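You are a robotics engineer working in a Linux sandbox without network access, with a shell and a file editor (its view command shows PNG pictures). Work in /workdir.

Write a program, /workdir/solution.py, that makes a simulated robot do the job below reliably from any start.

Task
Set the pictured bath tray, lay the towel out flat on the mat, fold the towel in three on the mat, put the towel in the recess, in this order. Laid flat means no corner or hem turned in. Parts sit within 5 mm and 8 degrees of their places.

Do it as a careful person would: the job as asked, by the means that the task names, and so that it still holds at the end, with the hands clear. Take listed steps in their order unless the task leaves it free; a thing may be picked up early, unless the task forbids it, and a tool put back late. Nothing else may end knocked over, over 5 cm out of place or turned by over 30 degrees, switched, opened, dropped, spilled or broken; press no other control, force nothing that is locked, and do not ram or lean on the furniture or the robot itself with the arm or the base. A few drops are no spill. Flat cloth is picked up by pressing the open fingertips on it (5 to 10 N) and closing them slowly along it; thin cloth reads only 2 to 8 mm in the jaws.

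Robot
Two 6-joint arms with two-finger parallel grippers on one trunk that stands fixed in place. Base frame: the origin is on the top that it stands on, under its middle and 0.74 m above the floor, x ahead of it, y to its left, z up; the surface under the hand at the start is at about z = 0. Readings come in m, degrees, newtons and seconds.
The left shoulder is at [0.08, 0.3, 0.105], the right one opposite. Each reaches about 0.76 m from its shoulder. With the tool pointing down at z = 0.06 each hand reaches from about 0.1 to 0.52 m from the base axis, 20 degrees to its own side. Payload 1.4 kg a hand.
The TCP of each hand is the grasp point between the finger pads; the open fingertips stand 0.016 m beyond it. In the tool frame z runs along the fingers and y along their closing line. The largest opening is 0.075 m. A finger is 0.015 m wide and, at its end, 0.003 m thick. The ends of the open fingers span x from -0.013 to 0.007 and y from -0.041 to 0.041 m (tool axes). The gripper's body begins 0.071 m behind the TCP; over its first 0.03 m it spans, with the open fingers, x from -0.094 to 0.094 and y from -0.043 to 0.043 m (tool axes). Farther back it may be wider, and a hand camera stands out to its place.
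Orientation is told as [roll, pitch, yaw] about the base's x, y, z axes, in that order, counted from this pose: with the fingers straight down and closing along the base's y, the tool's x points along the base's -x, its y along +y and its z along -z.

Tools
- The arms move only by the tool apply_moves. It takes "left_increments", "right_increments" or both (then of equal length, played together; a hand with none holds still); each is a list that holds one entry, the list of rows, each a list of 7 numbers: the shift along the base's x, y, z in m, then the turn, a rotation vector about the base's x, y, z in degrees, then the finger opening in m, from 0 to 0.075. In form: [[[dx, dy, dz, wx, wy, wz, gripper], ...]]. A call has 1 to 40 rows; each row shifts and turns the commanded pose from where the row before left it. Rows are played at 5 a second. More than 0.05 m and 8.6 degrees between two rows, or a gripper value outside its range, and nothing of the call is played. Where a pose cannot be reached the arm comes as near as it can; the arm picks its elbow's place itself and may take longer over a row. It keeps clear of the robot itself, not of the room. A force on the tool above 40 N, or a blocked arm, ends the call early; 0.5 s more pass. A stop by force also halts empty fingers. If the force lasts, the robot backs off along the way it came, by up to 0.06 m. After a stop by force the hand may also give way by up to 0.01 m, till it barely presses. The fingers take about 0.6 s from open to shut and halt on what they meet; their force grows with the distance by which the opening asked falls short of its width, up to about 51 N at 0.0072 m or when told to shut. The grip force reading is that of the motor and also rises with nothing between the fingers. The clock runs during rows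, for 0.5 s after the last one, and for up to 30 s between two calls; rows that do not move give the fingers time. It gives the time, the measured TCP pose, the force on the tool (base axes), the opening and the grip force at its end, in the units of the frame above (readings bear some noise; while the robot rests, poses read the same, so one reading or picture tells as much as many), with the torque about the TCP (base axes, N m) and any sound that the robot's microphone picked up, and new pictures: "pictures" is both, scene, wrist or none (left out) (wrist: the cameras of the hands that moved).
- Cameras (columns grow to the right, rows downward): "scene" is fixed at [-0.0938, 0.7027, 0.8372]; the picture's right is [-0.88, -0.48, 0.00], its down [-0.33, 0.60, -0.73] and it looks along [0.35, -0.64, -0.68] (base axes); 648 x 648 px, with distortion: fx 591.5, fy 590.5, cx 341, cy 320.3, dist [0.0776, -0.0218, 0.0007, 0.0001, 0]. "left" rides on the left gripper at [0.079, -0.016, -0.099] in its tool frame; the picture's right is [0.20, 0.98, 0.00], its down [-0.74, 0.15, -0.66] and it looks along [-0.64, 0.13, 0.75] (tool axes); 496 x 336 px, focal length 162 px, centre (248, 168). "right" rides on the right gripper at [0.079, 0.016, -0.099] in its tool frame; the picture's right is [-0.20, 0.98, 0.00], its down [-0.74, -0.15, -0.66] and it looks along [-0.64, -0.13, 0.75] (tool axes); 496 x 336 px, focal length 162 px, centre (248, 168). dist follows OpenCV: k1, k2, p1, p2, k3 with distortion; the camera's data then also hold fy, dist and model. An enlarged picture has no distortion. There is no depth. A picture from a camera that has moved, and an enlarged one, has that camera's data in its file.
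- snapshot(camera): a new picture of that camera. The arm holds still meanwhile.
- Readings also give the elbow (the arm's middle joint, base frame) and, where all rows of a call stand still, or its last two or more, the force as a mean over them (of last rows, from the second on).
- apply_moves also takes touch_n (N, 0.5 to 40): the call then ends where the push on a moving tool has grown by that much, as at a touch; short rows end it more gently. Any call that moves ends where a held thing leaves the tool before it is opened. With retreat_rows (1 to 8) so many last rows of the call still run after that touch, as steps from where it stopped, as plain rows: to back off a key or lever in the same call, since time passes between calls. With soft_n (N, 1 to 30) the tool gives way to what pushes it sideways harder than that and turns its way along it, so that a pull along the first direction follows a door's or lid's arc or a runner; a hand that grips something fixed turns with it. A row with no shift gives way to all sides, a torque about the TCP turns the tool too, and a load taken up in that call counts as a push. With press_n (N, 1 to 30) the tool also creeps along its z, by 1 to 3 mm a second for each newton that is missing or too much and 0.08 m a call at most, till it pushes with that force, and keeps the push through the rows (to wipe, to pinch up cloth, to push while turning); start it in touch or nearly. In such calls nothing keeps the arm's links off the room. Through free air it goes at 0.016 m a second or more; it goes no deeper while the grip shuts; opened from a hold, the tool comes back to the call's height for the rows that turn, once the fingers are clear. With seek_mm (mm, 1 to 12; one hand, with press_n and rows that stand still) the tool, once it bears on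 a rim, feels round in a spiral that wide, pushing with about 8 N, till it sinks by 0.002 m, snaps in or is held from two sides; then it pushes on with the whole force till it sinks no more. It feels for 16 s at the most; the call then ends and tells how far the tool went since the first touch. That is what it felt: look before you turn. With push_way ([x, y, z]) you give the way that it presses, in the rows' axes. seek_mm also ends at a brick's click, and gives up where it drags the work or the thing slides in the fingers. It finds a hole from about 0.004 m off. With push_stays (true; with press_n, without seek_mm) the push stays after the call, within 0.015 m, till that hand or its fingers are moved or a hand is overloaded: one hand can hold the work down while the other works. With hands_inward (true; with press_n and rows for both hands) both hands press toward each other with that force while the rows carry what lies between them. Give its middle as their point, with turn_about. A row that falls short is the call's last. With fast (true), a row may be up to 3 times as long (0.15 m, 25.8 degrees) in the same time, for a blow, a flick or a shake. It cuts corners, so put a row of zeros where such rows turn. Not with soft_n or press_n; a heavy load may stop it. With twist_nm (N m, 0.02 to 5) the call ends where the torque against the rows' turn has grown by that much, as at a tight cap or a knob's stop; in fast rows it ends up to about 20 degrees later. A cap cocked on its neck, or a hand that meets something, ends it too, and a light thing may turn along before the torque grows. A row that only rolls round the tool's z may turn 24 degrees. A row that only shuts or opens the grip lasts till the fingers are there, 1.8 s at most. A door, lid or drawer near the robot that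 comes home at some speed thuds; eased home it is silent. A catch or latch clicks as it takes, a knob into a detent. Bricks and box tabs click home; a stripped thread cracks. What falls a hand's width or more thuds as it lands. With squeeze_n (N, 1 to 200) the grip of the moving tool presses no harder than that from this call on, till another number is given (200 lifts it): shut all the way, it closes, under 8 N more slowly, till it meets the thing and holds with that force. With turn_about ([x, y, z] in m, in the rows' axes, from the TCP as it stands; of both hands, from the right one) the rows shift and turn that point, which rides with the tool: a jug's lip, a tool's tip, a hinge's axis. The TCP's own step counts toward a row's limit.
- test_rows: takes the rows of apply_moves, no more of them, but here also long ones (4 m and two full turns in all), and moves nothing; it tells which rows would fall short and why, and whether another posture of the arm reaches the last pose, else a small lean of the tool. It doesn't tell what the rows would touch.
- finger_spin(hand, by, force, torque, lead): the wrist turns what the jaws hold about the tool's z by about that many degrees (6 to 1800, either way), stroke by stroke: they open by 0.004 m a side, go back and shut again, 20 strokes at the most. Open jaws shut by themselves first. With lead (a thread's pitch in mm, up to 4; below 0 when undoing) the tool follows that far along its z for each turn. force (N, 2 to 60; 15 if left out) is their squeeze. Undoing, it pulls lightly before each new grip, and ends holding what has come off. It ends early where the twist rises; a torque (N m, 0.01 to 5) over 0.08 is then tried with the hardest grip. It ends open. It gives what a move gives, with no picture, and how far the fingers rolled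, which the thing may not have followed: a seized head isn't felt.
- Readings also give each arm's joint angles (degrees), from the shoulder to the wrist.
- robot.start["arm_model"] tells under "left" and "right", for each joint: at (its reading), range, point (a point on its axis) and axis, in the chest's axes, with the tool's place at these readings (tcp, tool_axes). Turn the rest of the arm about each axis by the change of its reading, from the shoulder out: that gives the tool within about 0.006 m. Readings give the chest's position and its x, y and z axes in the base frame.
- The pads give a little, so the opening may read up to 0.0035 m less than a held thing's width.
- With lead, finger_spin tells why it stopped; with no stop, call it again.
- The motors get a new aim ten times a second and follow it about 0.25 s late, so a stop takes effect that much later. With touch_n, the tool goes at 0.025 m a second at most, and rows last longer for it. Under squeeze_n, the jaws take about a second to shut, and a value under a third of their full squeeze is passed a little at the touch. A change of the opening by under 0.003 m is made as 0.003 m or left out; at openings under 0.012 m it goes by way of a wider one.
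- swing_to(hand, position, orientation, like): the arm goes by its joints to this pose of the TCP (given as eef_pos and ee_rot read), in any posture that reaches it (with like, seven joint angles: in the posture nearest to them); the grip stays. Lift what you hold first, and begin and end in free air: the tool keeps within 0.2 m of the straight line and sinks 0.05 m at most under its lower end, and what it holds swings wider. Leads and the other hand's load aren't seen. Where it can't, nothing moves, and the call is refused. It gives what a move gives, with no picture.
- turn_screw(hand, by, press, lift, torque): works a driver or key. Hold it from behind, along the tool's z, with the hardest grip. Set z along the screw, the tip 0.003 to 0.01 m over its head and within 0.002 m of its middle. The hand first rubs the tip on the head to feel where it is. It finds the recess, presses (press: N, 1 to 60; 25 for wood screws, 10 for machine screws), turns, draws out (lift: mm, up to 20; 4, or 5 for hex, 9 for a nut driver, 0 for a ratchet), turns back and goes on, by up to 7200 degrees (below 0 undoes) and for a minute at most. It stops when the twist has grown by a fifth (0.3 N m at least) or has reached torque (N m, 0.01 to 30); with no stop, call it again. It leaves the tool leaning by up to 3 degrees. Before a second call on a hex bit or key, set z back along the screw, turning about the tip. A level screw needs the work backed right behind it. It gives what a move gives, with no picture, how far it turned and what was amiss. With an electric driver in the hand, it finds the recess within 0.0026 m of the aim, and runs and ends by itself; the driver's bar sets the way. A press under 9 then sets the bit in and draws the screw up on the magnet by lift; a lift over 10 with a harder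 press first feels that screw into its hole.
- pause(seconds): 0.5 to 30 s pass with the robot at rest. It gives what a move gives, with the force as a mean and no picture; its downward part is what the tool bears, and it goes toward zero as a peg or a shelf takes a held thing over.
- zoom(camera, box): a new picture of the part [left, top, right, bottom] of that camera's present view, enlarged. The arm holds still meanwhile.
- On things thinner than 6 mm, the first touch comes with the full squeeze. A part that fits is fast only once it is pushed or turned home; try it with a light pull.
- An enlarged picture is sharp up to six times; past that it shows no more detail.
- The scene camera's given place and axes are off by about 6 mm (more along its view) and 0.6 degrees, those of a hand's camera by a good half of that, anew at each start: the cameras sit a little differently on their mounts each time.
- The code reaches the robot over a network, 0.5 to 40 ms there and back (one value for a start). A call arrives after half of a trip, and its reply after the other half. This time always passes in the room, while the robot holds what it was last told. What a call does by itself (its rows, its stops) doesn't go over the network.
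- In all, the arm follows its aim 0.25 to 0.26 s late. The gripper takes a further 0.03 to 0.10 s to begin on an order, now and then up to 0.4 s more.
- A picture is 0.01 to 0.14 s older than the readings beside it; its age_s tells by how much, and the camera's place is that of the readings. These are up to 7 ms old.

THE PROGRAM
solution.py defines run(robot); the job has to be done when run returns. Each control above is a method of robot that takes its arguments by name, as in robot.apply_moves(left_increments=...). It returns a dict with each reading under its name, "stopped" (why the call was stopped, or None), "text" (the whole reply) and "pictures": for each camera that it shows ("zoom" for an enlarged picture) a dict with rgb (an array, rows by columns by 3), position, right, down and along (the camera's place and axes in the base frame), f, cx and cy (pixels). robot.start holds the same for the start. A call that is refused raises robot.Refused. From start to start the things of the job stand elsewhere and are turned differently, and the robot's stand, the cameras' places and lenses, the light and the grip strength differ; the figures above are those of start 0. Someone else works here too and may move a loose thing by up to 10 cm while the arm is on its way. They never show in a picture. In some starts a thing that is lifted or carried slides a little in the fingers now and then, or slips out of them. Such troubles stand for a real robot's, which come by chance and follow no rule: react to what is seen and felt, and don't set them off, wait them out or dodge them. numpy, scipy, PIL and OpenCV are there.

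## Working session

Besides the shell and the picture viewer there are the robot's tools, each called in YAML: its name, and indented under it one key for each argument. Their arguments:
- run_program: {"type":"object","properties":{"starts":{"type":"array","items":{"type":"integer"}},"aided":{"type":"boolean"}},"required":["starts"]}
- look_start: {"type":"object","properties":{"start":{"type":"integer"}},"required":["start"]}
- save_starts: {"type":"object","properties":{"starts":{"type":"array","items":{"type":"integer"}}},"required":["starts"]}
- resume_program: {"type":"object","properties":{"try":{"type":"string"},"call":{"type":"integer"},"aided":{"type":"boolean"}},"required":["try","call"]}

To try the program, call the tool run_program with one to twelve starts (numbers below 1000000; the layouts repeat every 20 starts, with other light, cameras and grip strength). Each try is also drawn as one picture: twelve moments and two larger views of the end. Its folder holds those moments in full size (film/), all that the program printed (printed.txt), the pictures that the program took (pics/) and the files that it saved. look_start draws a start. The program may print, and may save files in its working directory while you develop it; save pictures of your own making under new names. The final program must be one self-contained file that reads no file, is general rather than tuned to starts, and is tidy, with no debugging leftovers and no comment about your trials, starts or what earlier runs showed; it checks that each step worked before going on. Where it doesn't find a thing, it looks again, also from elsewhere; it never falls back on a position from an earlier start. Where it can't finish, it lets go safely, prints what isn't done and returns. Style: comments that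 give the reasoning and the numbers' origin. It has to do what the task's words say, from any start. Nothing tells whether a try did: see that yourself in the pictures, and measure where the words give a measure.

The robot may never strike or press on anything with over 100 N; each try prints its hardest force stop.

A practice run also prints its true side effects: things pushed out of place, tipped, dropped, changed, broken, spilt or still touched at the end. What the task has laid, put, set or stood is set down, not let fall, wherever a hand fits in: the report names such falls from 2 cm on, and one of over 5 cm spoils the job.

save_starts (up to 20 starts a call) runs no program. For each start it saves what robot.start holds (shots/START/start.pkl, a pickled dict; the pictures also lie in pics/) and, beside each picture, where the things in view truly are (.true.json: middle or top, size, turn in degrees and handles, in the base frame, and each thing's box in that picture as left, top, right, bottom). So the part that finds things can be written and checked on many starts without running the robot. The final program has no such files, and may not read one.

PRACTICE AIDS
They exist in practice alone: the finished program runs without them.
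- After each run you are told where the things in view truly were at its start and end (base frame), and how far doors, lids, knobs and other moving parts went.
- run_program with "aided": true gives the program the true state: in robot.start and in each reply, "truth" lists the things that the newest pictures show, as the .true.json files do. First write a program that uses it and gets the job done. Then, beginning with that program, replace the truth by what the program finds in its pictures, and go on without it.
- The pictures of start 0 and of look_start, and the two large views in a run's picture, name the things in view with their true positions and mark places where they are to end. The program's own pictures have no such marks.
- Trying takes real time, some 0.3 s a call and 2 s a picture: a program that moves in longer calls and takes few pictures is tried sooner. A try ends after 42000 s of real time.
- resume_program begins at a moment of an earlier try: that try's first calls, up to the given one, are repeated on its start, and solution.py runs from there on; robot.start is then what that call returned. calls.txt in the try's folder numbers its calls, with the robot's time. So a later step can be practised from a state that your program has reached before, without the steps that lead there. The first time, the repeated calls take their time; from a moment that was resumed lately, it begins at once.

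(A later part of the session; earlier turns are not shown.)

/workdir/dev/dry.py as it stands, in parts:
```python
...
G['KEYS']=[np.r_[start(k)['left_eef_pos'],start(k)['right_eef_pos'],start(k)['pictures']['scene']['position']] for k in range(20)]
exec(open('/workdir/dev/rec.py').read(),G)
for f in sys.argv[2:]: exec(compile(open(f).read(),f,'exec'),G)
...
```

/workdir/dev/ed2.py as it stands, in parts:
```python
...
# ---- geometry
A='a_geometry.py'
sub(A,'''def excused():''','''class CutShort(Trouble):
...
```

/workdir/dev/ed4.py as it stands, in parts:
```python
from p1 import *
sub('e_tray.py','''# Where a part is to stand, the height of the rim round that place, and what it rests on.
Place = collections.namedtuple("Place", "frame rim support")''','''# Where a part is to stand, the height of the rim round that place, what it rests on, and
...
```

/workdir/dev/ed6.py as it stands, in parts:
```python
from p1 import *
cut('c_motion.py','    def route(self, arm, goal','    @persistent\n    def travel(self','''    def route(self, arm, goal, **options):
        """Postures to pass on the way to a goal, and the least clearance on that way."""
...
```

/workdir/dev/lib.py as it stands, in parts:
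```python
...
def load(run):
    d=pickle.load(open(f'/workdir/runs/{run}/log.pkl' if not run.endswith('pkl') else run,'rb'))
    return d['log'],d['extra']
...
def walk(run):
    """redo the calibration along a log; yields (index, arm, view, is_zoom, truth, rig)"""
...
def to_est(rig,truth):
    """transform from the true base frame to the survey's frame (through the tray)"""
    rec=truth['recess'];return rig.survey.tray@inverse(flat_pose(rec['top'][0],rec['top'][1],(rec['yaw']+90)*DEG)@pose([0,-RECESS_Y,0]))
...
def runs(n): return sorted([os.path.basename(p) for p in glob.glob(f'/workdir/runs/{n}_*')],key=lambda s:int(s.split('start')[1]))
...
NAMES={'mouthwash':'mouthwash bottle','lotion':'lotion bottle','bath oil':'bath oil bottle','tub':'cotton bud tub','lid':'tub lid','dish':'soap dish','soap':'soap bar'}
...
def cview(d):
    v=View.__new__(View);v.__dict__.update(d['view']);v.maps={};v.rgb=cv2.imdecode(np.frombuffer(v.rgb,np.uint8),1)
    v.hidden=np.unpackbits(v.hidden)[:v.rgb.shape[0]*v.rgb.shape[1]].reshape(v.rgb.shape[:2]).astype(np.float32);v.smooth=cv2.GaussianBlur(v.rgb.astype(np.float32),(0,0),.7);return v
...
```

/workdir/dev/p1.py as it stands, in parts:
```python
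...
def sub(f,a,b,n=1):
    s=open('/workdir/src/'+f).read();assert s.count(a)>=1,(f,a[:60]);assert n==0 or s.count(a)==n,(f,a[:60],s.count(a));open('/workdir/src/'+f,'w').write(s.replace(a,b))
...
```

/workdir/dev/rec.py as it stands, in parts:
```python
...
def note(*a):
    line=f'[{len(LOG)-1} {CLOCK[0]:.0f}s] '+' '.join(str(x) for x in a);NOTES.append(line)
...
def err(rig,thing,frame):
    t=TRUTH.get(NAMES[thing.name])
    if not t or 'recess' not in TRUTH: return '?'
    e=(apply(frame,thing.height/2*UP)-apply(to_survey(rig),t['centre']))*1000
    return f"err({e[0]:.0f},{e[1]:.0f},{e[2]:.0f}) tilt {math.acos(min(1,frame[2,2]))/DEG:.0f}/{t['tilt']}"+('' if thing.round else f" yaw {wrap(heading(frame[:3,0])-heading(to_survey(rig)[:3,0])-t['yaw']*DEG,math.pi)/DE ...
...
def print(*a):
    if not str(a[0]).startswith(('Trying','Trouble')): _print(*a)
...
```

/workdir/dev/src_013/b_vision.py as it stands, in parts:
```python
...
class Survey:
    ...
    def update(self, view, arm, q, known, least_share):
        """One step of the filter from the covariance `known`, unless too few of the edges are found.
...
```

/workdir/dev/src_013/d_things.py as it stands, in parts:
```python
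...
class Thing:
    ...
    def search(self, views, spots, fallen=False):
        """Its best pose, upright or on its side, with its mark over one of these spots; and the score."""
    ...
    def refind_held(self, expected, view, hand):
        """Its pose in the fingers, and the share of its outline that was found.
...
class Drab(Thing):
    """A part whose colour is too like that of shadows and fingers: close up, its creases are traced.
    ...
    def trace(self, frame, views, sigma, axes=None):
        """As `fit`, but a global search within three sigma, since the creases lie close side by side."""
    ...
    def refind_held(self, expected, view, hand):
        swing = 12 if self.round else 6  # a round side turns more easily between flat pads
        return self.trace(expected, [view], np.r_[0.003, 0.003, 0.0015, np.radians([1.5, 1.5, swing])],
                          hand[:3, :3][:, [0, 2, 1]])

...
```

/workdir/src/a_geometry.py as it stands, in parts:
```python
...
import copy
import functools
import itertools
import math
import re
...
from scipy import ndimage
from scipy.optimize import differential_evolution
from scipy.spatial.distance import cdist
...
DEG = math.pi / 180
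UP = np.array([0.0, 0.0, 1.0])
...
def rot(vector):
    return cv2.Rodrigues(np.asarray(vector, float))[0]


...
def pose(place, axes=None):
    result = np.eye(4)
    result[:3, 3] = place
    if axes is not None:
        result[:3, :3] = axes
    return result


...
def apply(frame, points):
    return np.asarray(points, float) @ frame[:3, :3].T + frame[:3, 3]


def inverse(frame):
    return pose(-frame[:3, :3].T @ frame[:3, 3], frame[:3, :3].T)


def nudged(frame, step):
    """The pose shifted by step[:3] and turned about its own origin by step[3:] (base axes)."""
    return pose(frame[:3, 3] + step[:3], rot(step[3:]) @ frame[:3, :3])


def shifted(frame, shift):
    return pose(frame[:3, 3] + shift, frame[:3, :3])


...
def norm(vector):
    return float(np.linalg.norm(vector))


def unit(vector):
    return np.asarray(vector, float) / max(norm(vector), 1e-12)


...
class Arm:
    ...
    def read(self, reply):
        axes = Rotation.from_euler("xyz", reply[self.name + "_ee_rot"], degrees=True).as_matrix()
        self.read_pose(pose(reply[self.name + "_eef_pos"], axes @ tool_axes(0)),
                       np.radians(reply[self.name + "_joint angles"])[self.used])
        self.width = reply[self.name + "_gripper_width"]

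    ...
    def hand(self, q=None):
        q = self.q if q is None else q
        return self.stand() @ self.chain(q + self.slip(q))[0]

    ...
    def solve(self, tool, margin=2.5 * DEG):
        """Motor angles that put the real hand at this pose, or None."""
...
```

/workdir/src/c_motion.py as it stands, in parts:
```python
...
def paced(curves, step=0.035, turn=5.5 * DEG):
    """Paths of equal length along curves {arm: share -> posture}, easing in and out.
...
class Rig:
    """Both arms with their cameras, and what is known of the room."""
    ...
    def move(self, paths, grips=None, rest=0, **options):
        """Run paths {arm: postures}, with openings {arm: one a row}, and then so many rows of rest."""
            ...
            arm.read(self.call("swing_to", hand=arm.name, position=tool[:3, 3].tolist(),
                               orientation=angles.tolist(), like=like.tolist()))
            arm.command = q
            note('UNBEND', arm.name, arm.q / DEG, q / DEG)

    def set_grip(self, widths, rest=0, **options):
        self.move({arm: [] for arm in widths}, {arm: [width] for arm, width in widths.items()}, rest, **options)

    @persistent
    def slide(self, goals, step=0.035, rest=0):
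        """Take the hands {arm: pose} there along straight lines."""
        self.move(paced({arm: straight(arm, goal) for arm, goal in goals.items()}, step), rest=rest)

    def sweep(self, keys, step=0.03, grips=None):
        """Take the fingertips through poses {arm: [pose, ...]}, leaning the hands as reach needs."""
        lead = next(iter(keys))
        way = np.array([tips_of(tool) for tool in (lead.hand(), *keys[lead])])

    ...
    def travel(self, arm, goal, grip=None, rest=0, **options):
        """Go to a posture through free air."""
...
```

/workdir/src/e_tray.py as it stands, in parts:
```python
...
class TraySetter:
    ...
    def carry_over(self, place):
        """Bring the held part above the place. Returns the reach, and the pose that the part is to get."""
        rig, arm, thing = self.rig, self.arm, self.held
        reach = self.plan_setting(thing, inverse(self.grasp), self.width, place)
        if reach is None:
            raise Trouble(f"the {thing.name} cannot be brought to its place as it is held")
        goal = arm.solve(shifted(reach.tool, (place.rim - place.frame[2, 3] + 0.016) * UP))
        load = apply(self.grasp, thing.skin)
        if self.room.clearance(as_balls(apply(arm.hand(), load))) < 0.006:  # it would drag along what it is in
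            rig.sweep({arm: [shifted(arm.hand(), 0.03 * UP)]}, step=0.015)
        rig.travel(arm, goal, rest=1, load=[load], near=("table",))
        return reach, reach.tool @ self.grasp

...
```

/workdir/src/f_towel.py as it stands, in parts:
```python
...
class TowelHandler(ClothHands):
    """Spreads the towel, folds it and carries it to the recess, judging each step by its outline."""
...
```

```bash
cd /workdir/dev; cp -r ../src ../src_021; cat > /tmp/p.py <<'E'
import sys;sys.path.insert(0,'/workdir/dev')
from p1 import *
sub('a_geometry.py','import functools\n','import functools\nimport heapq\n')
sub('c_motion.py','''    @persistent
    def travel_together(''','''    def low_route(self, arm, goal, load):
        """Postures that take a load to a goal close above the table, round tall things rather than over them.

        An A* search on a 14 mm lattice about the direct way. None if it finds nothing."""
        ends = np.array([arm.hand(q)[:3, 3] for q in (arm.q, goal)])
        count = 2 + int(max(norm(ends[1] - ends[0]) / 0.016, abs(goal - arm.q).max() / (7 * DEG)))
        tools = [arm.hand(q) for q in np.linspace(arm.q, goal, count + 1)]
        feet = np.array([apply(tool, load)[:, 2].min() for tool in tools])
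        heights, aside = np.linspace(feet[0], feet[-1], count + 1), np.cross(UP, unit((ends[1] - ends[0]) * [1, 1, 0]))
        lowest = min(feet[0], feet[-1], 0.03) - 0.004  # flat cartons, which are hard to see, are 2 cm high

        @functools.cache
        def stop(k, side, lift):  # its posture, and the cost of a step to it: height, and a gap under 2 cm
            height = heights[k] + 0.014 * lift
            q = arm.solve(shifted(tools[k], 0.014 * side * aside + (height - feet[k]) * UP))
            gap = -1 if q is None or height < lowest else self.gap(arm, q, load=[load], near=("table",))
            return (q, max(height / 0.04, 1) + 40 * max(1 - gap / 0.02, 0) ** 2) if gap > 0 else None

        queue, done = [(0.0, 0.0, ((0, 0, 0),))], set()
        while queue and len(done) < 2500:
            _, cost, way = heapq.heappop(queue)
            if way[-1] == (count, 0, 0):
                return [arm.q, *(stop(*node)[0] for node in way[1:-1]), goal]
            if way[-1] not in done:
                done.add(way[-1])
                for step in itertools.product((0, 1), (-1, 0, 1), (-1, 0, 1)):
                    node = k, side, lift = tuple(a + b for a, b in zip(way[-1], step))
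                    if node not in done and k <= count and stop(*node):
                        total = cost + math.hypot(*step) * stop(*node)[1]
                        heapq.heappush(queue, (total + 1.3 * math.hypot(count - k, side, lift), total, (*way, node)))
        return None

    @persistent
    def carry(self, arm, goal, load):
        """Carry a load low and at a moderate pace: what slips out from a height bounces and rolls away."""
        stops = self.low_route(arm, goal, load)
        if stops is None:
            return self.travel(arm, goal, rest=1, load=[load], near=("table",))
        way = make_interp_spline(np.linspace(0, 1, len(stops)), stops, k=1)
        self.move(paced({arm: way}, step=0.024), rest=1)

    @persistent
    def travel_together(''')
sub('a_geometry.py','from scipy.optimize','from scipy.interpolate import make_interp_spline\nfrom scipy.optimize')
sub('e_tray.py','''        rig.travel(arm, goal, rest=1, load=[load], near=("table",))
''','''        rig.carry(arm, goal, load)
''')
E
python3 /tmp/p.py; cat > e9.py <<'E'
_lr=Rig.low_route
def low_route(s,arm,goal,load):
    t=time.process_time();w=_lr(s,arm,goal,load)
    if w is None: note('LOW none %.1fs'%(time.process_time()-t));return w
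    z=np.array([apply(arm.hand(q),load)[:,2].min() for q in w])*1000;g=np.array([s.gap(arm,q,load=[load],near=('table',)) for q in w])*1000
    note('LOW %.1fs n %d mean %d max %d gap ends %d %d min %d'%(time.process_time()-t,len(w),z.mean(),z.max(),g[0],g[-1],g[1:-1].min()));return w
Rig.low_route=low_route
TowelHandler.work=lambda s:None
E
for l in 0 13 16 1; do python3 dry.py $l /workdir/dev/e8.py /workdir/dev/e9.py /workdir/dev/fakeitems.py 2>&1 | grep "LOW\|TROUBLE\|Error\|cpu\|line\|UNREA" | cut -c1-150; done
```

```text
[27 41s] LOW 0.7s n 12 mean 49 max 53 gap ends 36 15 min 21
[50 58s] LOW 1.2s n 17 mean 44 max 53 gap ends 62 15 min 17
[73 76s] LOW 1.3s n 14 mean 47 max 53 gap ends 35 15 min 18
[96 93s] LOW 1.5s n 16 mean 45 max 53 gap ends 54 16 min 20
[119 111s] LOW 9.6s n 19 mean 65 max 114 gap ends 79 16 min 19
[142 128s] LOW 1.7s n 16 mean 49 max 54 gap ends 36 16 min 18
[165 146s] LOW 1.0s n 9 mean 54 max 63 gap ends 26 16 min 18
cpu 42.681445903
[27 46s] LOW 0.9s n 13 mean 45 max 53 gap ends 57 15 min 23
[50 63s] LOW 0.9s n 14 mean 46 max 54 gap ends 34 15 min 20
[73 83s] LOW 1.0s n 16 mean 44 max 53 gap ends 49 16 min 25
[96 101s] LOW 1.5s n 19 mean 45 max 54 gap ends 80 16 min 19
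[119 119s] LOW 4.1s n 13 mean 75 max 116 gap ends 46 16 min 19
[142 137s] LOW 0.3s n 16 mean 27 max 40 gap ends 82 31 min 40
[165 160s] LOW 1.3s n 15 mean 46 max 53 gap ends 52 16 min 18
[188 177s] LOW 1.4s n 16 mean 49 max 64 gap ends 52 16 min 22
cpu 73.902353776
[27 41s] LOW 0.8s n 14 mean 44 max 54 gap ends 37 16 min 20
[50 58s] LOW 1.4s n 17 mean 44 max 54 gap ends 84 16 min 19
[73 77s] LOW 0.7s n 10 mean 48 max 53 gap ends 29 16 min 18
[96 94s] LOW 1.3s n 15 mean 44 max 54 gap ends 41 16 min 18
[119 113s] LOW none 8.9s
[142 130s] LOW 1.5s n 16 mean 49 max 54 gap ends 47 16 min 22
[165 148s] LOW 1.4s n 11 mean 53 max 63 gap ends 54 16 min 21
cpu 39.223380185
[27 47s] LOW 5.5s n 23 mean 46 max 54 gap ends 32 16 min 20
[50 68s] LOW 5.8s n 19 mean 61 max 96 gap ends 26 16 min 19
[73 87s] LOW 0.7s n 9 mean 49 max 54 gap ends 36 16 min 21
[96 103s] LOW 1.8s n 18 mean 47 max 53 gap ends 38 15 min 18
[119 120s] LOW 5.6s n 14 mean 67 max 113 gap ends 28 15 min 18
[142 136s] LOW 2.0s n 14 mean 52 max 67 gap ends 45 15 min 18
[165 156s] LOW 8.0s n 20 mean 56 max 91 gap ends 94 7 min 15
cpu 62.934829662
```

```bash
cd /workdir/runs; for s in 32 37; do echo == $s; awk '/pick plan lid/{p=1} /pick plan dish/{p=0} p' 021_start$s/notes.txt | grep -v stock | cut -c1-125 | sed 's/0.002999999999999995//; s/held True/h/' | head -42; done
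```

```text
== 32
[189 201s] pick plan lid 0.0 tilt 14 0.07100000000000001 tub
[192 207s] last look False 2.15 err(0,-2,2) tilt 0/0
[198 216s] gripped 0.04 0.041 err(0,-2,2) tilt 0/0
[201 217s] held False 0.72 at [ 230.1 -533.7   41.9] moved [ 1.2 -1.   0.4] err(0,-2,2) tilt 0/1
[204 221s] h 0.7 at [ 304.2 -302.   109.2] moved [ 0.7 -0.2 -0.4] err(2,-1,-1) tilt 1/2
[208 224s] h 0.73 at [ 303.8 -303.5   90.9] moved [ 0.1 -0.  -0.2] err(2,-0,-1) tilt 0/1
[211 225s] h 0.7 at [ 307.5 -303.6   86.2] moved [ 0.4  0.1 -0.6] err(2,-0,-2) tilt 7/3
[211 225s] probe [ 4.6 -0.1  8.2] 8.3  drift [0. 0. 0.] [1.6, 0.3, 5.3]
[214 227s] h 0.69 at [ 303.9 -303.6   99.8] moved [-0.5  0.1  0.8] err(2,-0,-1) tilt 1/2
[218 230s] h 0.7 at [ 299.8 -304.    90.6] moved [ 0.4  0.1 -0.3] err(2,-1,-1) tilt 1/1
[221 231s] h 0.73 at [ 301.6 -304.2   86.9] moved [-0.2 -0.3 -0. ] err(2,-1,-1) tilt 0/1
[221 231s] probe [-1.2 -0.8  8.9] 9.0  drift [ 3.4 -0.2  0. ] [-0.3, -0.2, 9.7]
[224 233s] h 0.73 at [ 300.3 -303.6   98. ] moved [ 0.5 -0.1 -0.2] err(3,-0,-1) tilt 1/1
[230 238s] h 0.72 at [ 302.4 -302.8   90.9] moved [ 0.1 -0.1  0. ] err(3,-0,-1) tilt 1/1
[233 239s] h 0.71 at [ 301.3 -302.9   86.5] moved [ 0.   0.2 -0.1] err(3,-1,-1) tilt 1/1
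[233 239s] probe [-1.6  0.6  8.5] 8.6  drift [ 2.6 -0.6  0. ] [1.8, 0.1, 4.2]
[236 241s] h 0.7 at [ 301.4 -302.3   98.9] moved [-0.4  0.1  0.4] err(2,-0,-1) tilt 1/1
[241 244s] h 0.75 at [ 301.9 -303.4   91.1] moved [ 0.6 -0.  -0.5] err(2,-0,-2) tilt 1/1
[244 246s] h 0.71 at [ 300.2 -303.4   87.4] moved [-1.  -0.1  0.8] err(2,-0,-1) tilt 0/1
[244 246s] probe [-2.7  0.1  9.4] 8.5  drift [-0.2  0.1  0. ] [-0.2, -1.3, 6.8]
[247 248s] h 0.74 at [ 301.4 -302.9   99.9] moved [ 0.9  0.2 -0.8] err(3,-1,-1) tilt 1/1
[251 250s] h 0.7 at [ 301.8 -301.5   90.8] moved [-0.9 -0.3  0.7] err(1,0,-1) tilt 1/1
[254 252s] h 0.72 at [ 304.3 -303.6   87. ] moved [-0.  0.  0.] err(2,-0,-1) tilt 1/2
[254 252s] probe [ 1.4 -0.1  9. ] 9.0  drift [ 0.1 -0.   0. ] [2.1, 1.0, 5.2]
[257 254s] h 0.72 at [ 305.4 -301.9   98.9] moved [ 0.6  0.3 -0.5] err(3,-1,-1) tilt 1/2
[260 255s] h 0.73 at [ 300.3 -303.9   91.1] moved [-0.2 -0.3  0.2] err(2,-1,-1) tilt 0/0
[263 257s] h 0.72 at [ 302.2 -303.9   87.5] moved [-0.6  0.2  0.5] err(2,-1,-0) tilt 0/1
[263 257s] probe [-0.7 -0.4  9.5] 8.9  drift [ 0.9 -1.7  0. ] [0.8, -0.1, 10.4]
[266 259s] h 0.72 at [ 302.2 -303.6   96. ] moved [ 0.4 -0.1 -0.3] err(2,-0,-1) tilt 0/1
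[266 259s] TROUBLE the lid does not go into its place
[268 259s] h 0.72 at [ 301.9 -303.5   96.4] moved [-0.2  0.1  0.1] err(1,-0,-1) tilt 0/1
[271 264s] held False 0.73 at [ 222.7 -497.2   15.9] moved [ 0.8 -1.  -1. ] err(1,-3,-0) tilt 4/1
[274 265s] held False 0.71 at [ 221.  -495.8    4.9] moved [-0.9  1.3  1.5] err(-0,-2,2) tilt 4/3
[277 266s] held False 0.69 at [ 221.  -493.9   -0.2] moved [ 1.1 -1.2 -1.7] err(1,-2,-0) tilt 5/0
[277 266s] probe [-1.7  2.6 -0.2] 1.5 0.0 drift [0. 0. 0.] [0.9, -2.5, 3.5]
[278 268s] down 0.8 [-1.3, 0.9, 3.9]
[286 285s] pick plan lid 0.1 tilt 19 0.07100000000000001 tub
[289 292s] last look False 2.08 err(-1,-2,-0) tilt 5/0
[292 300s] gripped 0.0 0.041 err(90,17,-0) tilt 5/0
[294 303s] TROUBLE the fingers missed the lid
[302 317s] pick plan lid 0.0 tilt 7 0.07100000000000001 tub
[305 323s] last look False 2.17 err(1,-1,2) tilt 0/0
== 37
[137 172s] pick plan lid 0.0 tilt 7 0.07100000000000001 tub
[140 176s] last look False 2.12 err(-1,-2,0) tilt 0/0
[143 182s] gripped 0.0403 0.041 err(1,-2,0) tilt 0/0
[146 184s] held False 0.73 at [  50.6 -504.8   43.1] moved [0.1 0.8 1.8] err(0,-3,0) tilt 1/0
[149 190s] h 0.73 at [ 279.  -308.1  102.4] moved [ 0.7 -0.  -0.8] err(2,-1,-3) tilt 1/1
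[153 192s] h 0.74 at [ 282.6 -305.9   90.6] moved [-0.1  0.   0.2] err(2,-1,-1) tilt 0/0
[156 194s] h 0.75 at [ 281.9 -305.8   85.9] moved [ 0.1  0.  -0. ] err(2,-1,-2) tilt 1/1
[156 194s] probe [0.3 1.  7.9] 8.1  drift [0. 0. 0.] [2.2, -0.1, 5.4]
[159 196s] h 0.7 at [ 281.  -305.8   97.8] moved [ 0.  0. -0.] err(2,-1,-2) tilt 0/1
[163 198s] h 0.71 at [ 282.7 -306.9   90.1] moved [ 0.8  0.  -0.7] err(2,-0,-3) tilt 2/0
[166 200s] h 0.72 at [ 283.  -308.8   85.1] moved [-0.1  0.1  0.5] err(2,-0,-3) tilt 3/2
[166 200s] probe [ 1.4 -2.   7.1] 6.0  drift [0.2 0.8 0. ] [-0.8, 1.0, 4.5]
[169 201s] h 0.7 at [ 280.5 -309.1   97.9] moved [-0.3 -0.2  0.3] err(1,0,-2) tilt 2/2
[173 204s] h 0.72 at [ 283.4 -306.    90.6] moved [ 0.6  0.1 -0.7] err(2,0,-3) tilt 1/3
[176 206s] h 0.72 at [ 281.6 -305.9   86.5] moved [-0.2  0.   0.2] err(2,0,-2) tilt 0/3
[176 206s] probe [-0.1  0.9  8.5] 8.0  drift [ 1.4 -0.9  0. ] [-0.3, -0.9, 5.5]
[179 207s] h 0.73 at [ 281.  -305.3   98.1] moved [ 0.5 -0.1 -0.6] err(1,-0,-3) tilt 1/3
[183 210s] h 0.72 at [ 279.4 -305.8   91.1] moved [-0.2  0.1  0.2] err(1,0,-3) tilt 1/3
[186 212s] h 0.75 at [ 278.8 -306.3   86.2] moved [ 0.2  0.3 -0.1] err(2,-0,-3) tilt 0/3
[186 212s] probe [-2.8  0.5  8.2] 7.6  drift [-0.1 -0.1  0. ] [2.2, -0.4, 5.4]
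[189 213s] h 0.73 at [ 279.  -306.4   98.5] moved [-0.1 -0.1 -0. ] err(1,-0,-4) tilt 1/3
[194 217s] h 0.74 at [ 283.1 -304.5   91.1] moved [-0.1 -0.   0.2] err(1,1,-3) tilt 0/3
[197 218s] h 0.74 at [ 281.5 -304.9   86.5] moved [-0.   0.1  0. ] err(1,0,-2) tilt 1/3
[197 218s] probe [-0.1  1.9  8.5] 8.1  drift [-0.9  0.1  0. ] [2.4, 0.0, 4.1]
[200 220s] h 0.71 at [ 283.1 -304.8   98.3] moved [-0.1  0.1 -0. ] err(1,0,-3) tilt 0/3
[203 222s] h 0.7 at [ 282.1 -309.    91.7] moved [ 0.1 -0.1 -0.2] err(1,0,-3) tilt 1/3
[206 224s] h 0.73 at [ 282.9 -308.    85.6] moved [-0.2 -0.1  0.2] err(1,0,-2) tilt 0/3
[206 224s] probe [ 1.3 -1.2  7.6] 7.0  drift [-1. -0.  0.] [-0.1, -0.4, 5.0]
[209 225s] h 0.73 at [ 282.5 -307.5   96.6] moved [ 0.3  0.1 -0.2] err(2,1,-3) tilt 1/4
[209 225s] TROUBLE the lid does not go into its place
[211 225s] h 0.74 at [ 281.3 -307.5   97.2] moved [-0.5 -0.   0.4] err(1,1,-3) tilt 1/4
[214 229s] h 0.7 at [ 408.1 -459.9   19.3] moved [ 0.1 -0.1  0.2] err(1,-0,-2) tilt 3/3
[218 232s] h 0.72 at [ 404.5 -460.4    3. ] moved [-0.5  0.2  0.7] err(0,-1,-1) tilt 1/3
[221 234s] h 0.74 at [ 403.2 -459.1   -0.8] moved [0.2 0.  0.2] err(1,-0,-1) tilt 1/1
[221 234s] probe [-2.8  0.6 -0.8] -0.5 0.0 drift [0. 0. 0.] [4.1, -2.5, 1.8]
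[222 235s] down -0.6 [4.4, -2.3, 2.7]
[230 248s] pick plan lid 0.0 tilt 7 0.07100000000000001 tub
[233 254s] last look True 2.38 err(1,-0,-1) tilt 1/0
[236 260s] gripped 0.0403 0.041 err(1,-0,-1) tilt 1/0
[239 262s] h 0.72 at [ 404.7 -459.5   32.9] moved [ 1.4 -0.3 -0. ] err(3,-2,-2) tilt 2/1
[242 266s] h 0.76 at [ 278.4 -308.2  108.7] moved [-0.6 -0.   0.5] err(2,-0,-2) tilt 4/3
[245 267s] h 0.73 at [ 281.  -305.3   91.3] moved [-0.2  0.1  0.2] err(1,-0,-2) tilt 1/1
```

```bash
cd /workdir/dev; cat > t83.py <<'E'
from lib import *
import re,collections
for name,base in(('lid','cotton bud tub'),):
  for run in runs('013')+runs('021'):
    try: log,_=load(run)
    except Exception: continue
    L=open(f'/workdir/runs/{run}/notes.txt').read().split('\n');nm=None;out=[]
    for i,l in enumerate(L):
        if 'pick plan' in l: nm=re.search(r'pick plan (\D+)',l)[1].strip();first=None
        if nm==name and '] probe' in l and ' 0.0 drift' not in l:
            k=int(l[1:].split()[0]);T={}
            for _,_,r,_ in log[k-2:k+1]: T.update({t['name']:t for t in r.get('truth') or []})
            if base not in T or T[NAMES[name]]['tilt']>90: continue
            d=(np.array(T[NAMES[name]]['centre'])-T[base]['centre'])*1000;est=np.array(l.split('probe [')[1].split(']')[0].split(),float)
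            out.append('%s(%.0f,%.0f|%.1f,%.1f)'%('OK' if '] down' in L[i+1] else '',d[0],d[1],est[0],est[1]))
    print(run,' '.join(out))
E
python3 t83.py | cut -c1-250
```

```text
013_start8 OK(-1,1|1.6,0.5)
013_start9 (-4,-1|-1.0,-0.8) OK(-1,0|0.3,0.6)
013_start10 OK(-1,0|0.6,-0.7)
013_start11 OK(1,0|1.4,-0.5)
013_start12 OK(0,0|1.3,0.3)
013_start13 OK(0,-1|1.0,-0.9)
013_start14 OK(0,1|0.0,0.6)
013_start15 OK(0,1|0.1,0.4)
013_start16 OK(1,1|3.2,-1.6)
013_start17 OK(0,-1|0.5,-1.0)
013_start18 OK(0,0|1.1,0.3)
013_start19 OK(0,0|0.1,0.0)
021_start21 OK(0,0|1.2,-0.2)
021_start29 OK(-1,0|0.5,-0.3)
021_start30 OK(0,1|0.3,0.2)
021_start31 OK(0,0|0.0,-0.9)
021_start32 (-1,1|4.6,-0.1) (-6,0|-1.2,-0.8) (-6,2|-1.6,0.6) (-6,0|-2.7,0.1) (-2,1|1.4,-0.1) (-5,1|-0.7,-0.4) (-7,2|-4.1,1.5) OK(0,0|2.9,-0.7)
021_start33 OK(0,0|1.7,-1.0)
021_start34 OK(0,0|1.5,-1.0)
021_start35 (-2,-1|-1.1,-1.0) OK(0,1|0.4,0.8)
021_start36 (-9,8|3.3,-0.4) (-18,9|6.6,-2.0) OK(-27,15|-1.6,2.0)
021_start37 (-3,2|0.3,1.0) (-3,-1|1.4,-2.0) (-3,1|-0.1,0.9) (-6,2|-2.8,0.5) (-2,2|-0.1,1.9) (-2,-1|1.3,-1.2) (-2,1|2.5,-0.8) (-4,2|-2.1,0.2) OK(-1,1|1.7,-0.1)
021_start38 OK(-1,0|0.2,-0.4)
021_start39 (-2,0|0.5,-1.3) (-1,1|2.0,-0.8) (-1,0|2.2,-3.7) (-6,5|-4.4,3.5) (-1,4|0.5,3.3) OK(-1,0|0.0,-1.5)
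```

```bash
cd /workdir/dev; cat > t84.py <<'E'
from lib import *
import re,collections
R=collections.defaultdict(list)
for run in runs('013')+runs('021'):
    try: log,_=load(run)
    except Exception: continue
    L=open(f'/workdir/runs/{run}/notes.txt').read().split('\n');nm=None;S=collections.defaultdict(list)
    for i,l in enumerate(L):
        if 'pick plan' in l: nm=re.search(r'pick plan (\D+)',l)[1].strip()
        if ('] held True' in l or '] CHECK' in l) and 'err(' in l and 'old' not in l:
            k=int(l[1:].split()[0]);p=list(log[k][2]['pictures'].values())[0];e=np.array(l.split('err(')[1].split(')')[0].split(','),float)
            if norm(e)>8 or re.search(r'/(\d\d+)',l): continue
            t=[t for _,_,r,_ in log[k-1:k+1] for t in r.get('truth') or [] if t['name']==NAMES[nm]]
            if not t: continue
            s=unit((np.array(t[-1]['centre'])-p['position'])*[1,1,0]);S[nm,'CHECK' in l].append([e@s,e@np.cross(UP,s),e[2]])
    for key,v in S.items(): R[key].append(np.median(v,axis=0))
for key,v in R.items(): v=np.array(v);print(key,len(v),'mean',v.mean(0).round(1),'sd',v.std(0).round(1),'along',v[:,0].round().astype(int) if key[0] in('lid','tub') else '')
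E
python3 t84.py | cut -c1-250
```

```text
('mouthwash', False) 24 mean [1.  0.1 0.7] sd [0.7 0.3 0.7] along 
('mouthwash', True) 24 mean [1.4 0.  0.7] sd [0.9 0.5 0.9] along 
('lotion', False) 24 mean [0.5 0.  0.8] sd [0.5 0.1 0.5] along 
('lotion', True) 24 mean [1.1 0.1 1. ] sd [0.6 0.6 0.4] along 
('bath oil', False) 24 mean [ 0.6 -0.   0.7] sd [0.6 0.4 0.5] along 
('bath oil', True) 23 mean [1.2 0.1 0.5] sd [0.5 0.5 0.5] along 
('tub', False) 24 mean [-1.3 -0.3  2.1] sd [0.5 0.3 0.6] along [-2 -1 -1 -1 -2 -1 -1 -1  0 -1 -2 -2 -1 -1 -1 -2 -2 -1 -1 -1 -1 -1 -1 -2]
('tub', True) 24 mean [0.3 0.1 1.8] sd [0.9 0.5 0.6] along [-1  0  0  1  2  2 -1  0  1  0  0  1  1  1  1  1  0 -1  0  1  0 -1  0  0]
('lid', False) 23 mean [ 1.6 -0.3 -1.3] sd [0.5 0.6 0.7] along [2 2 2 1 2 2 1 2 2 1 3 2 0 1 1 1 2 2 2 2 1 2 2]
('lid', True) 23 mean [ 1.4 -0.  -1. ] sd [0.6 0.4 0.4] along [1 1 1 1 2 2 2 1 2 1 2 2 1 1 1 1 1 2 0 1 1 2 2]
('dish', False) 24 mean [-0.  -0.1  0.4] sd [0.4 0.5 0.6] along 
('dish', True) 24 mean [ 0.3 -0.2 -0. ] sd [0.4 0.5 0.8] along 
('soap', False) 23 mean [-0.2 -0.2  0.3] sd [0.4 0.4 0.8] along 
('soap', True) 22 mean [0.3 0.3 0.4] sd [0.7 0.8 1. ] along 
```

```bash
cd /workdir/dev; cat > t85.py <<'E'
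from lib import *
import re
out=[]
for run in runs('021')[int(sys.argv[1])::2]:
    L=open(f'/workdir/runs/{run}/notes.txt').read().split('\n');nm=None;want={}
    for l in L:
        if 'pick plan' in l: nm=re.search(r'pick plan (\D+)',l)[1].strip()
        if nm=='lid' and re.search(r'\] (held|CHECK|last look)',l): want[int(l[1:].split()[0])]=l.split()[2]
    last=min(max(want),460)
    for k,arm,v,zoom,truth,rig in walk(run):
        if k>last: break
        if zoom and k in want and truth['tub lid']['seen']>=k-1:
            t=truth['tub lid'];d=dict(v.__dict__);d['rgb']=cv2.imencode('.jpg',v.rgb,[1,97])[1].tobytes();d['hidden']=np.packbits(v.hidden>.1);d.pop('smooth');d['maps']={}
            out.append(dict(run=run,k=k,kind=want[k],view=d,centre=apply(to_est(rig,truth),t['centre']),tilt=t['tilt'],fitted=v.fitted,hand=v.frame@inverse(nudged(arm.mount,arm.error[10:16]))))
pickle.dump(out,open(f'lids{sys.argv[1]}.pkl','wb'));print(len(out))
E
export OMP_NUM_THREADS=1; (timeout 560 python3 t85.py 0 & timeout 560 python3 t85.py 1; wait)
```

```text
85
139
```

```bash
cd /workdir/dev; cat > t86.py <<'E'
from lib import *
L=[d for i in(0,1) for d in pickle.load(open(f'lids{i}.pkl','rb'))]
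def lid(r,extra=(),w=1):
    return Drab("lid", [(20.5, 20.5, 20.5, 0.5, 0, 18, like_green)],[((r,r,r, 17.6), (0, 1), w), ((20.4, 20.4, 20.4, 0), (1, 0), 0.3*w),*extra])
FLIP=pose([0,0,.018],rot([math.pi,0,0]))
if sys.argv[1]=='bias':
  for r in(20.3,20.0):
    th=lid(r);E=[]
    for d in [d for d in L if d['kind']=='held' and d['fitted'] and d['tilt']<5 and not d['run'].endswith('36')][::3]:
        v=cview(d);f,s=th.refind_held(pose(d['centre']-.009*UP),v,d['hand']);e=(apply(f,.009*UP)-d['centre'])*1000;u=unit((d['centre']-v.eye)*[1,1,0]);E.append([e@u,e@np.cross(UP,u),e[2],s])
    print(r,len(E),np.mean(E,0),np.std(E,0))
else:
  for inner in(18.6,18.0):
    th=lid(20.,[((20.2,20.2,20.2,0),(0,-1),2),((inner,inner,inner,0),(0,-1),2)],2);out=[]
    for d in [d for d in L if d['kind']=='last']:
        v=cview(d);f=pose(d['centre']-.009*UP);a,b=[th.trace(g,[v],[0.004, 0.004, 0.001, 0.003, 0.003, 5 * DEG])[1] for g in(f,f@FLIP)];out.append('%d:%.2f/%.2f'%(d['tilt'],a,b))
    print(inner,' '.join(out))
E
export OMP_NUM_THREADS=1; python3 t86.py bias & python3 t86.py flip; wait
```

```text
20.3 36 [ 1.832 -0.002 -1.713  0.707] [0.641 0.324 0.749 0.02 ]
20.0 36 [ 1.539  0.045 -1.351  0.711] [0.492 0.321 0.759 0.024]
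18.6 0:1.14/1.04 0:1.09/1.01 0:0.95/0.92 0:1.04/1.04 0:0.95/0.89 0:1.00/1.00 0:1.08/1.33 180:0.98/1.68 180:0.94/1.59 180:0.97/1.59 0:1.05/1.00 0:1.11/1.03 0:1.05/1.05 0:1.08/1.02 0:1.22/1.18 0:0.95/0.96 0:1.10/1.02 0:1.09/1.05
18.0 0:1.15/1.16 0:1.10/1.08 0:0.96/0.95 0:1.05/1.01 0:0.96/0.92 0:1.01/0.97 0:1.09/1.08 180:0.99/1.87 180:0.95/1.73 180:0.97/1.74 0:1.06/0.98 0:1.12/1.05 0:1.06/0.98 0:1.09/1.05 0:1.23/1.09 0:0.96/0.96 0:1.11/1.03 0:1.10/1.01
```

```bash
cd /workdir/dev; cat > t87.py <<'E'
from lib import *
L=[d for i in(0,1) for d in pickle.load(open(f'lids{i}.pkl','rb'))]
for cr in eval(sys.argv[1]):
    th=Drab("lid", [(20.5, 20.5, 20.5, 0.5, 0, 18, like_green)],[((r,r,r,z),n,w) for r,z,n,w in cr]);E=[]
    for d in [d for d in L if d['kind']=='held' and d['fitted'] and d['tilt']<5 and not d['run'].endswith('36')][::3]:
        v=cview(d);f,s=th.refind_held(pose(d['centre']-.009*UP),v,d['hand']);e=(apply(f,.009*UP)-d['centre'])*1000;u=unit((d['centre']-v.eye)*[1,1,0]);E.append([e@u,e@np.cross(UP,u),e[2],s,math.acos(f[2,2])/DEG])
    print(cr,np.mean(E,0).round(2),np.std(E,0).round(2))
E
export OMP_NUM_THREADS=1; python3 t87.py "[[(19.6,18,(0,1),1),(20.4,0,(1,0),.3)],[(19.8,18,(0,1),1),(20.2,0,(1,0),.3)],[(19.3,18,(0,1),1),(20.2,0,(1,0),.3)]]" & python3 t87.py "[[(20,17.6,(0,1),1),(20,0,(1,0),.3)],[(19.8,17.8,(0,1),1),(20.2,0,(1,0),.5),(20.2,15.3,(1,0),.5)],[(19.6,18,(0,1),1),(20.3,0,(1,0),.6)]]"; wait
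```

```text
[(19.6, 18, (0, 1), 1), (20.4, 0, (1, 0), 0.3)] [ 1.57  0.1  -1.52  0.73  2.52] [0.59 0.32 0.67 0.02 0.9 ]
[(19.8, 18, (0, 1), 1), (20.2, 0, (1, 0), 0.3)] [ 1.26  0.05 -1.35  0.72  1.77] [0.52 0.36 0.71 0.02 1.02]
[(19.3, 18, (0, 1), 1), (20.2, 0, (1, 0), 0.3)] [ 0.83  0.1  -0.71  0.7   3.24] [0.58 0.36 0.79 0.03 1.56]
[(20, 17.6, (0, 1), 1), (20, 0, (1, 0), 0.3)] [ 0.61  0.   -0.48  0.71  0.98] [0.48 0.32 0.77 0.03 0.9 ]
[(19.8, 17.8, (0, 1), 1), (20.2, 0, (1, 0), 0.5), (20.2, 15.3, (1, 0), 0.5)] [ 0.97  0.01 -0.87  0.57  1.45] [0.51 0.35 0.69 0.02 0.89]
[(19.6, 18, (0, 1), 1), (20.3, 0, (1, 0), 0.6)] [ 1.39  0.06 -1.34  0.85  2.35] [0.6  0.32 0.68 0.03 0.9 ]
```

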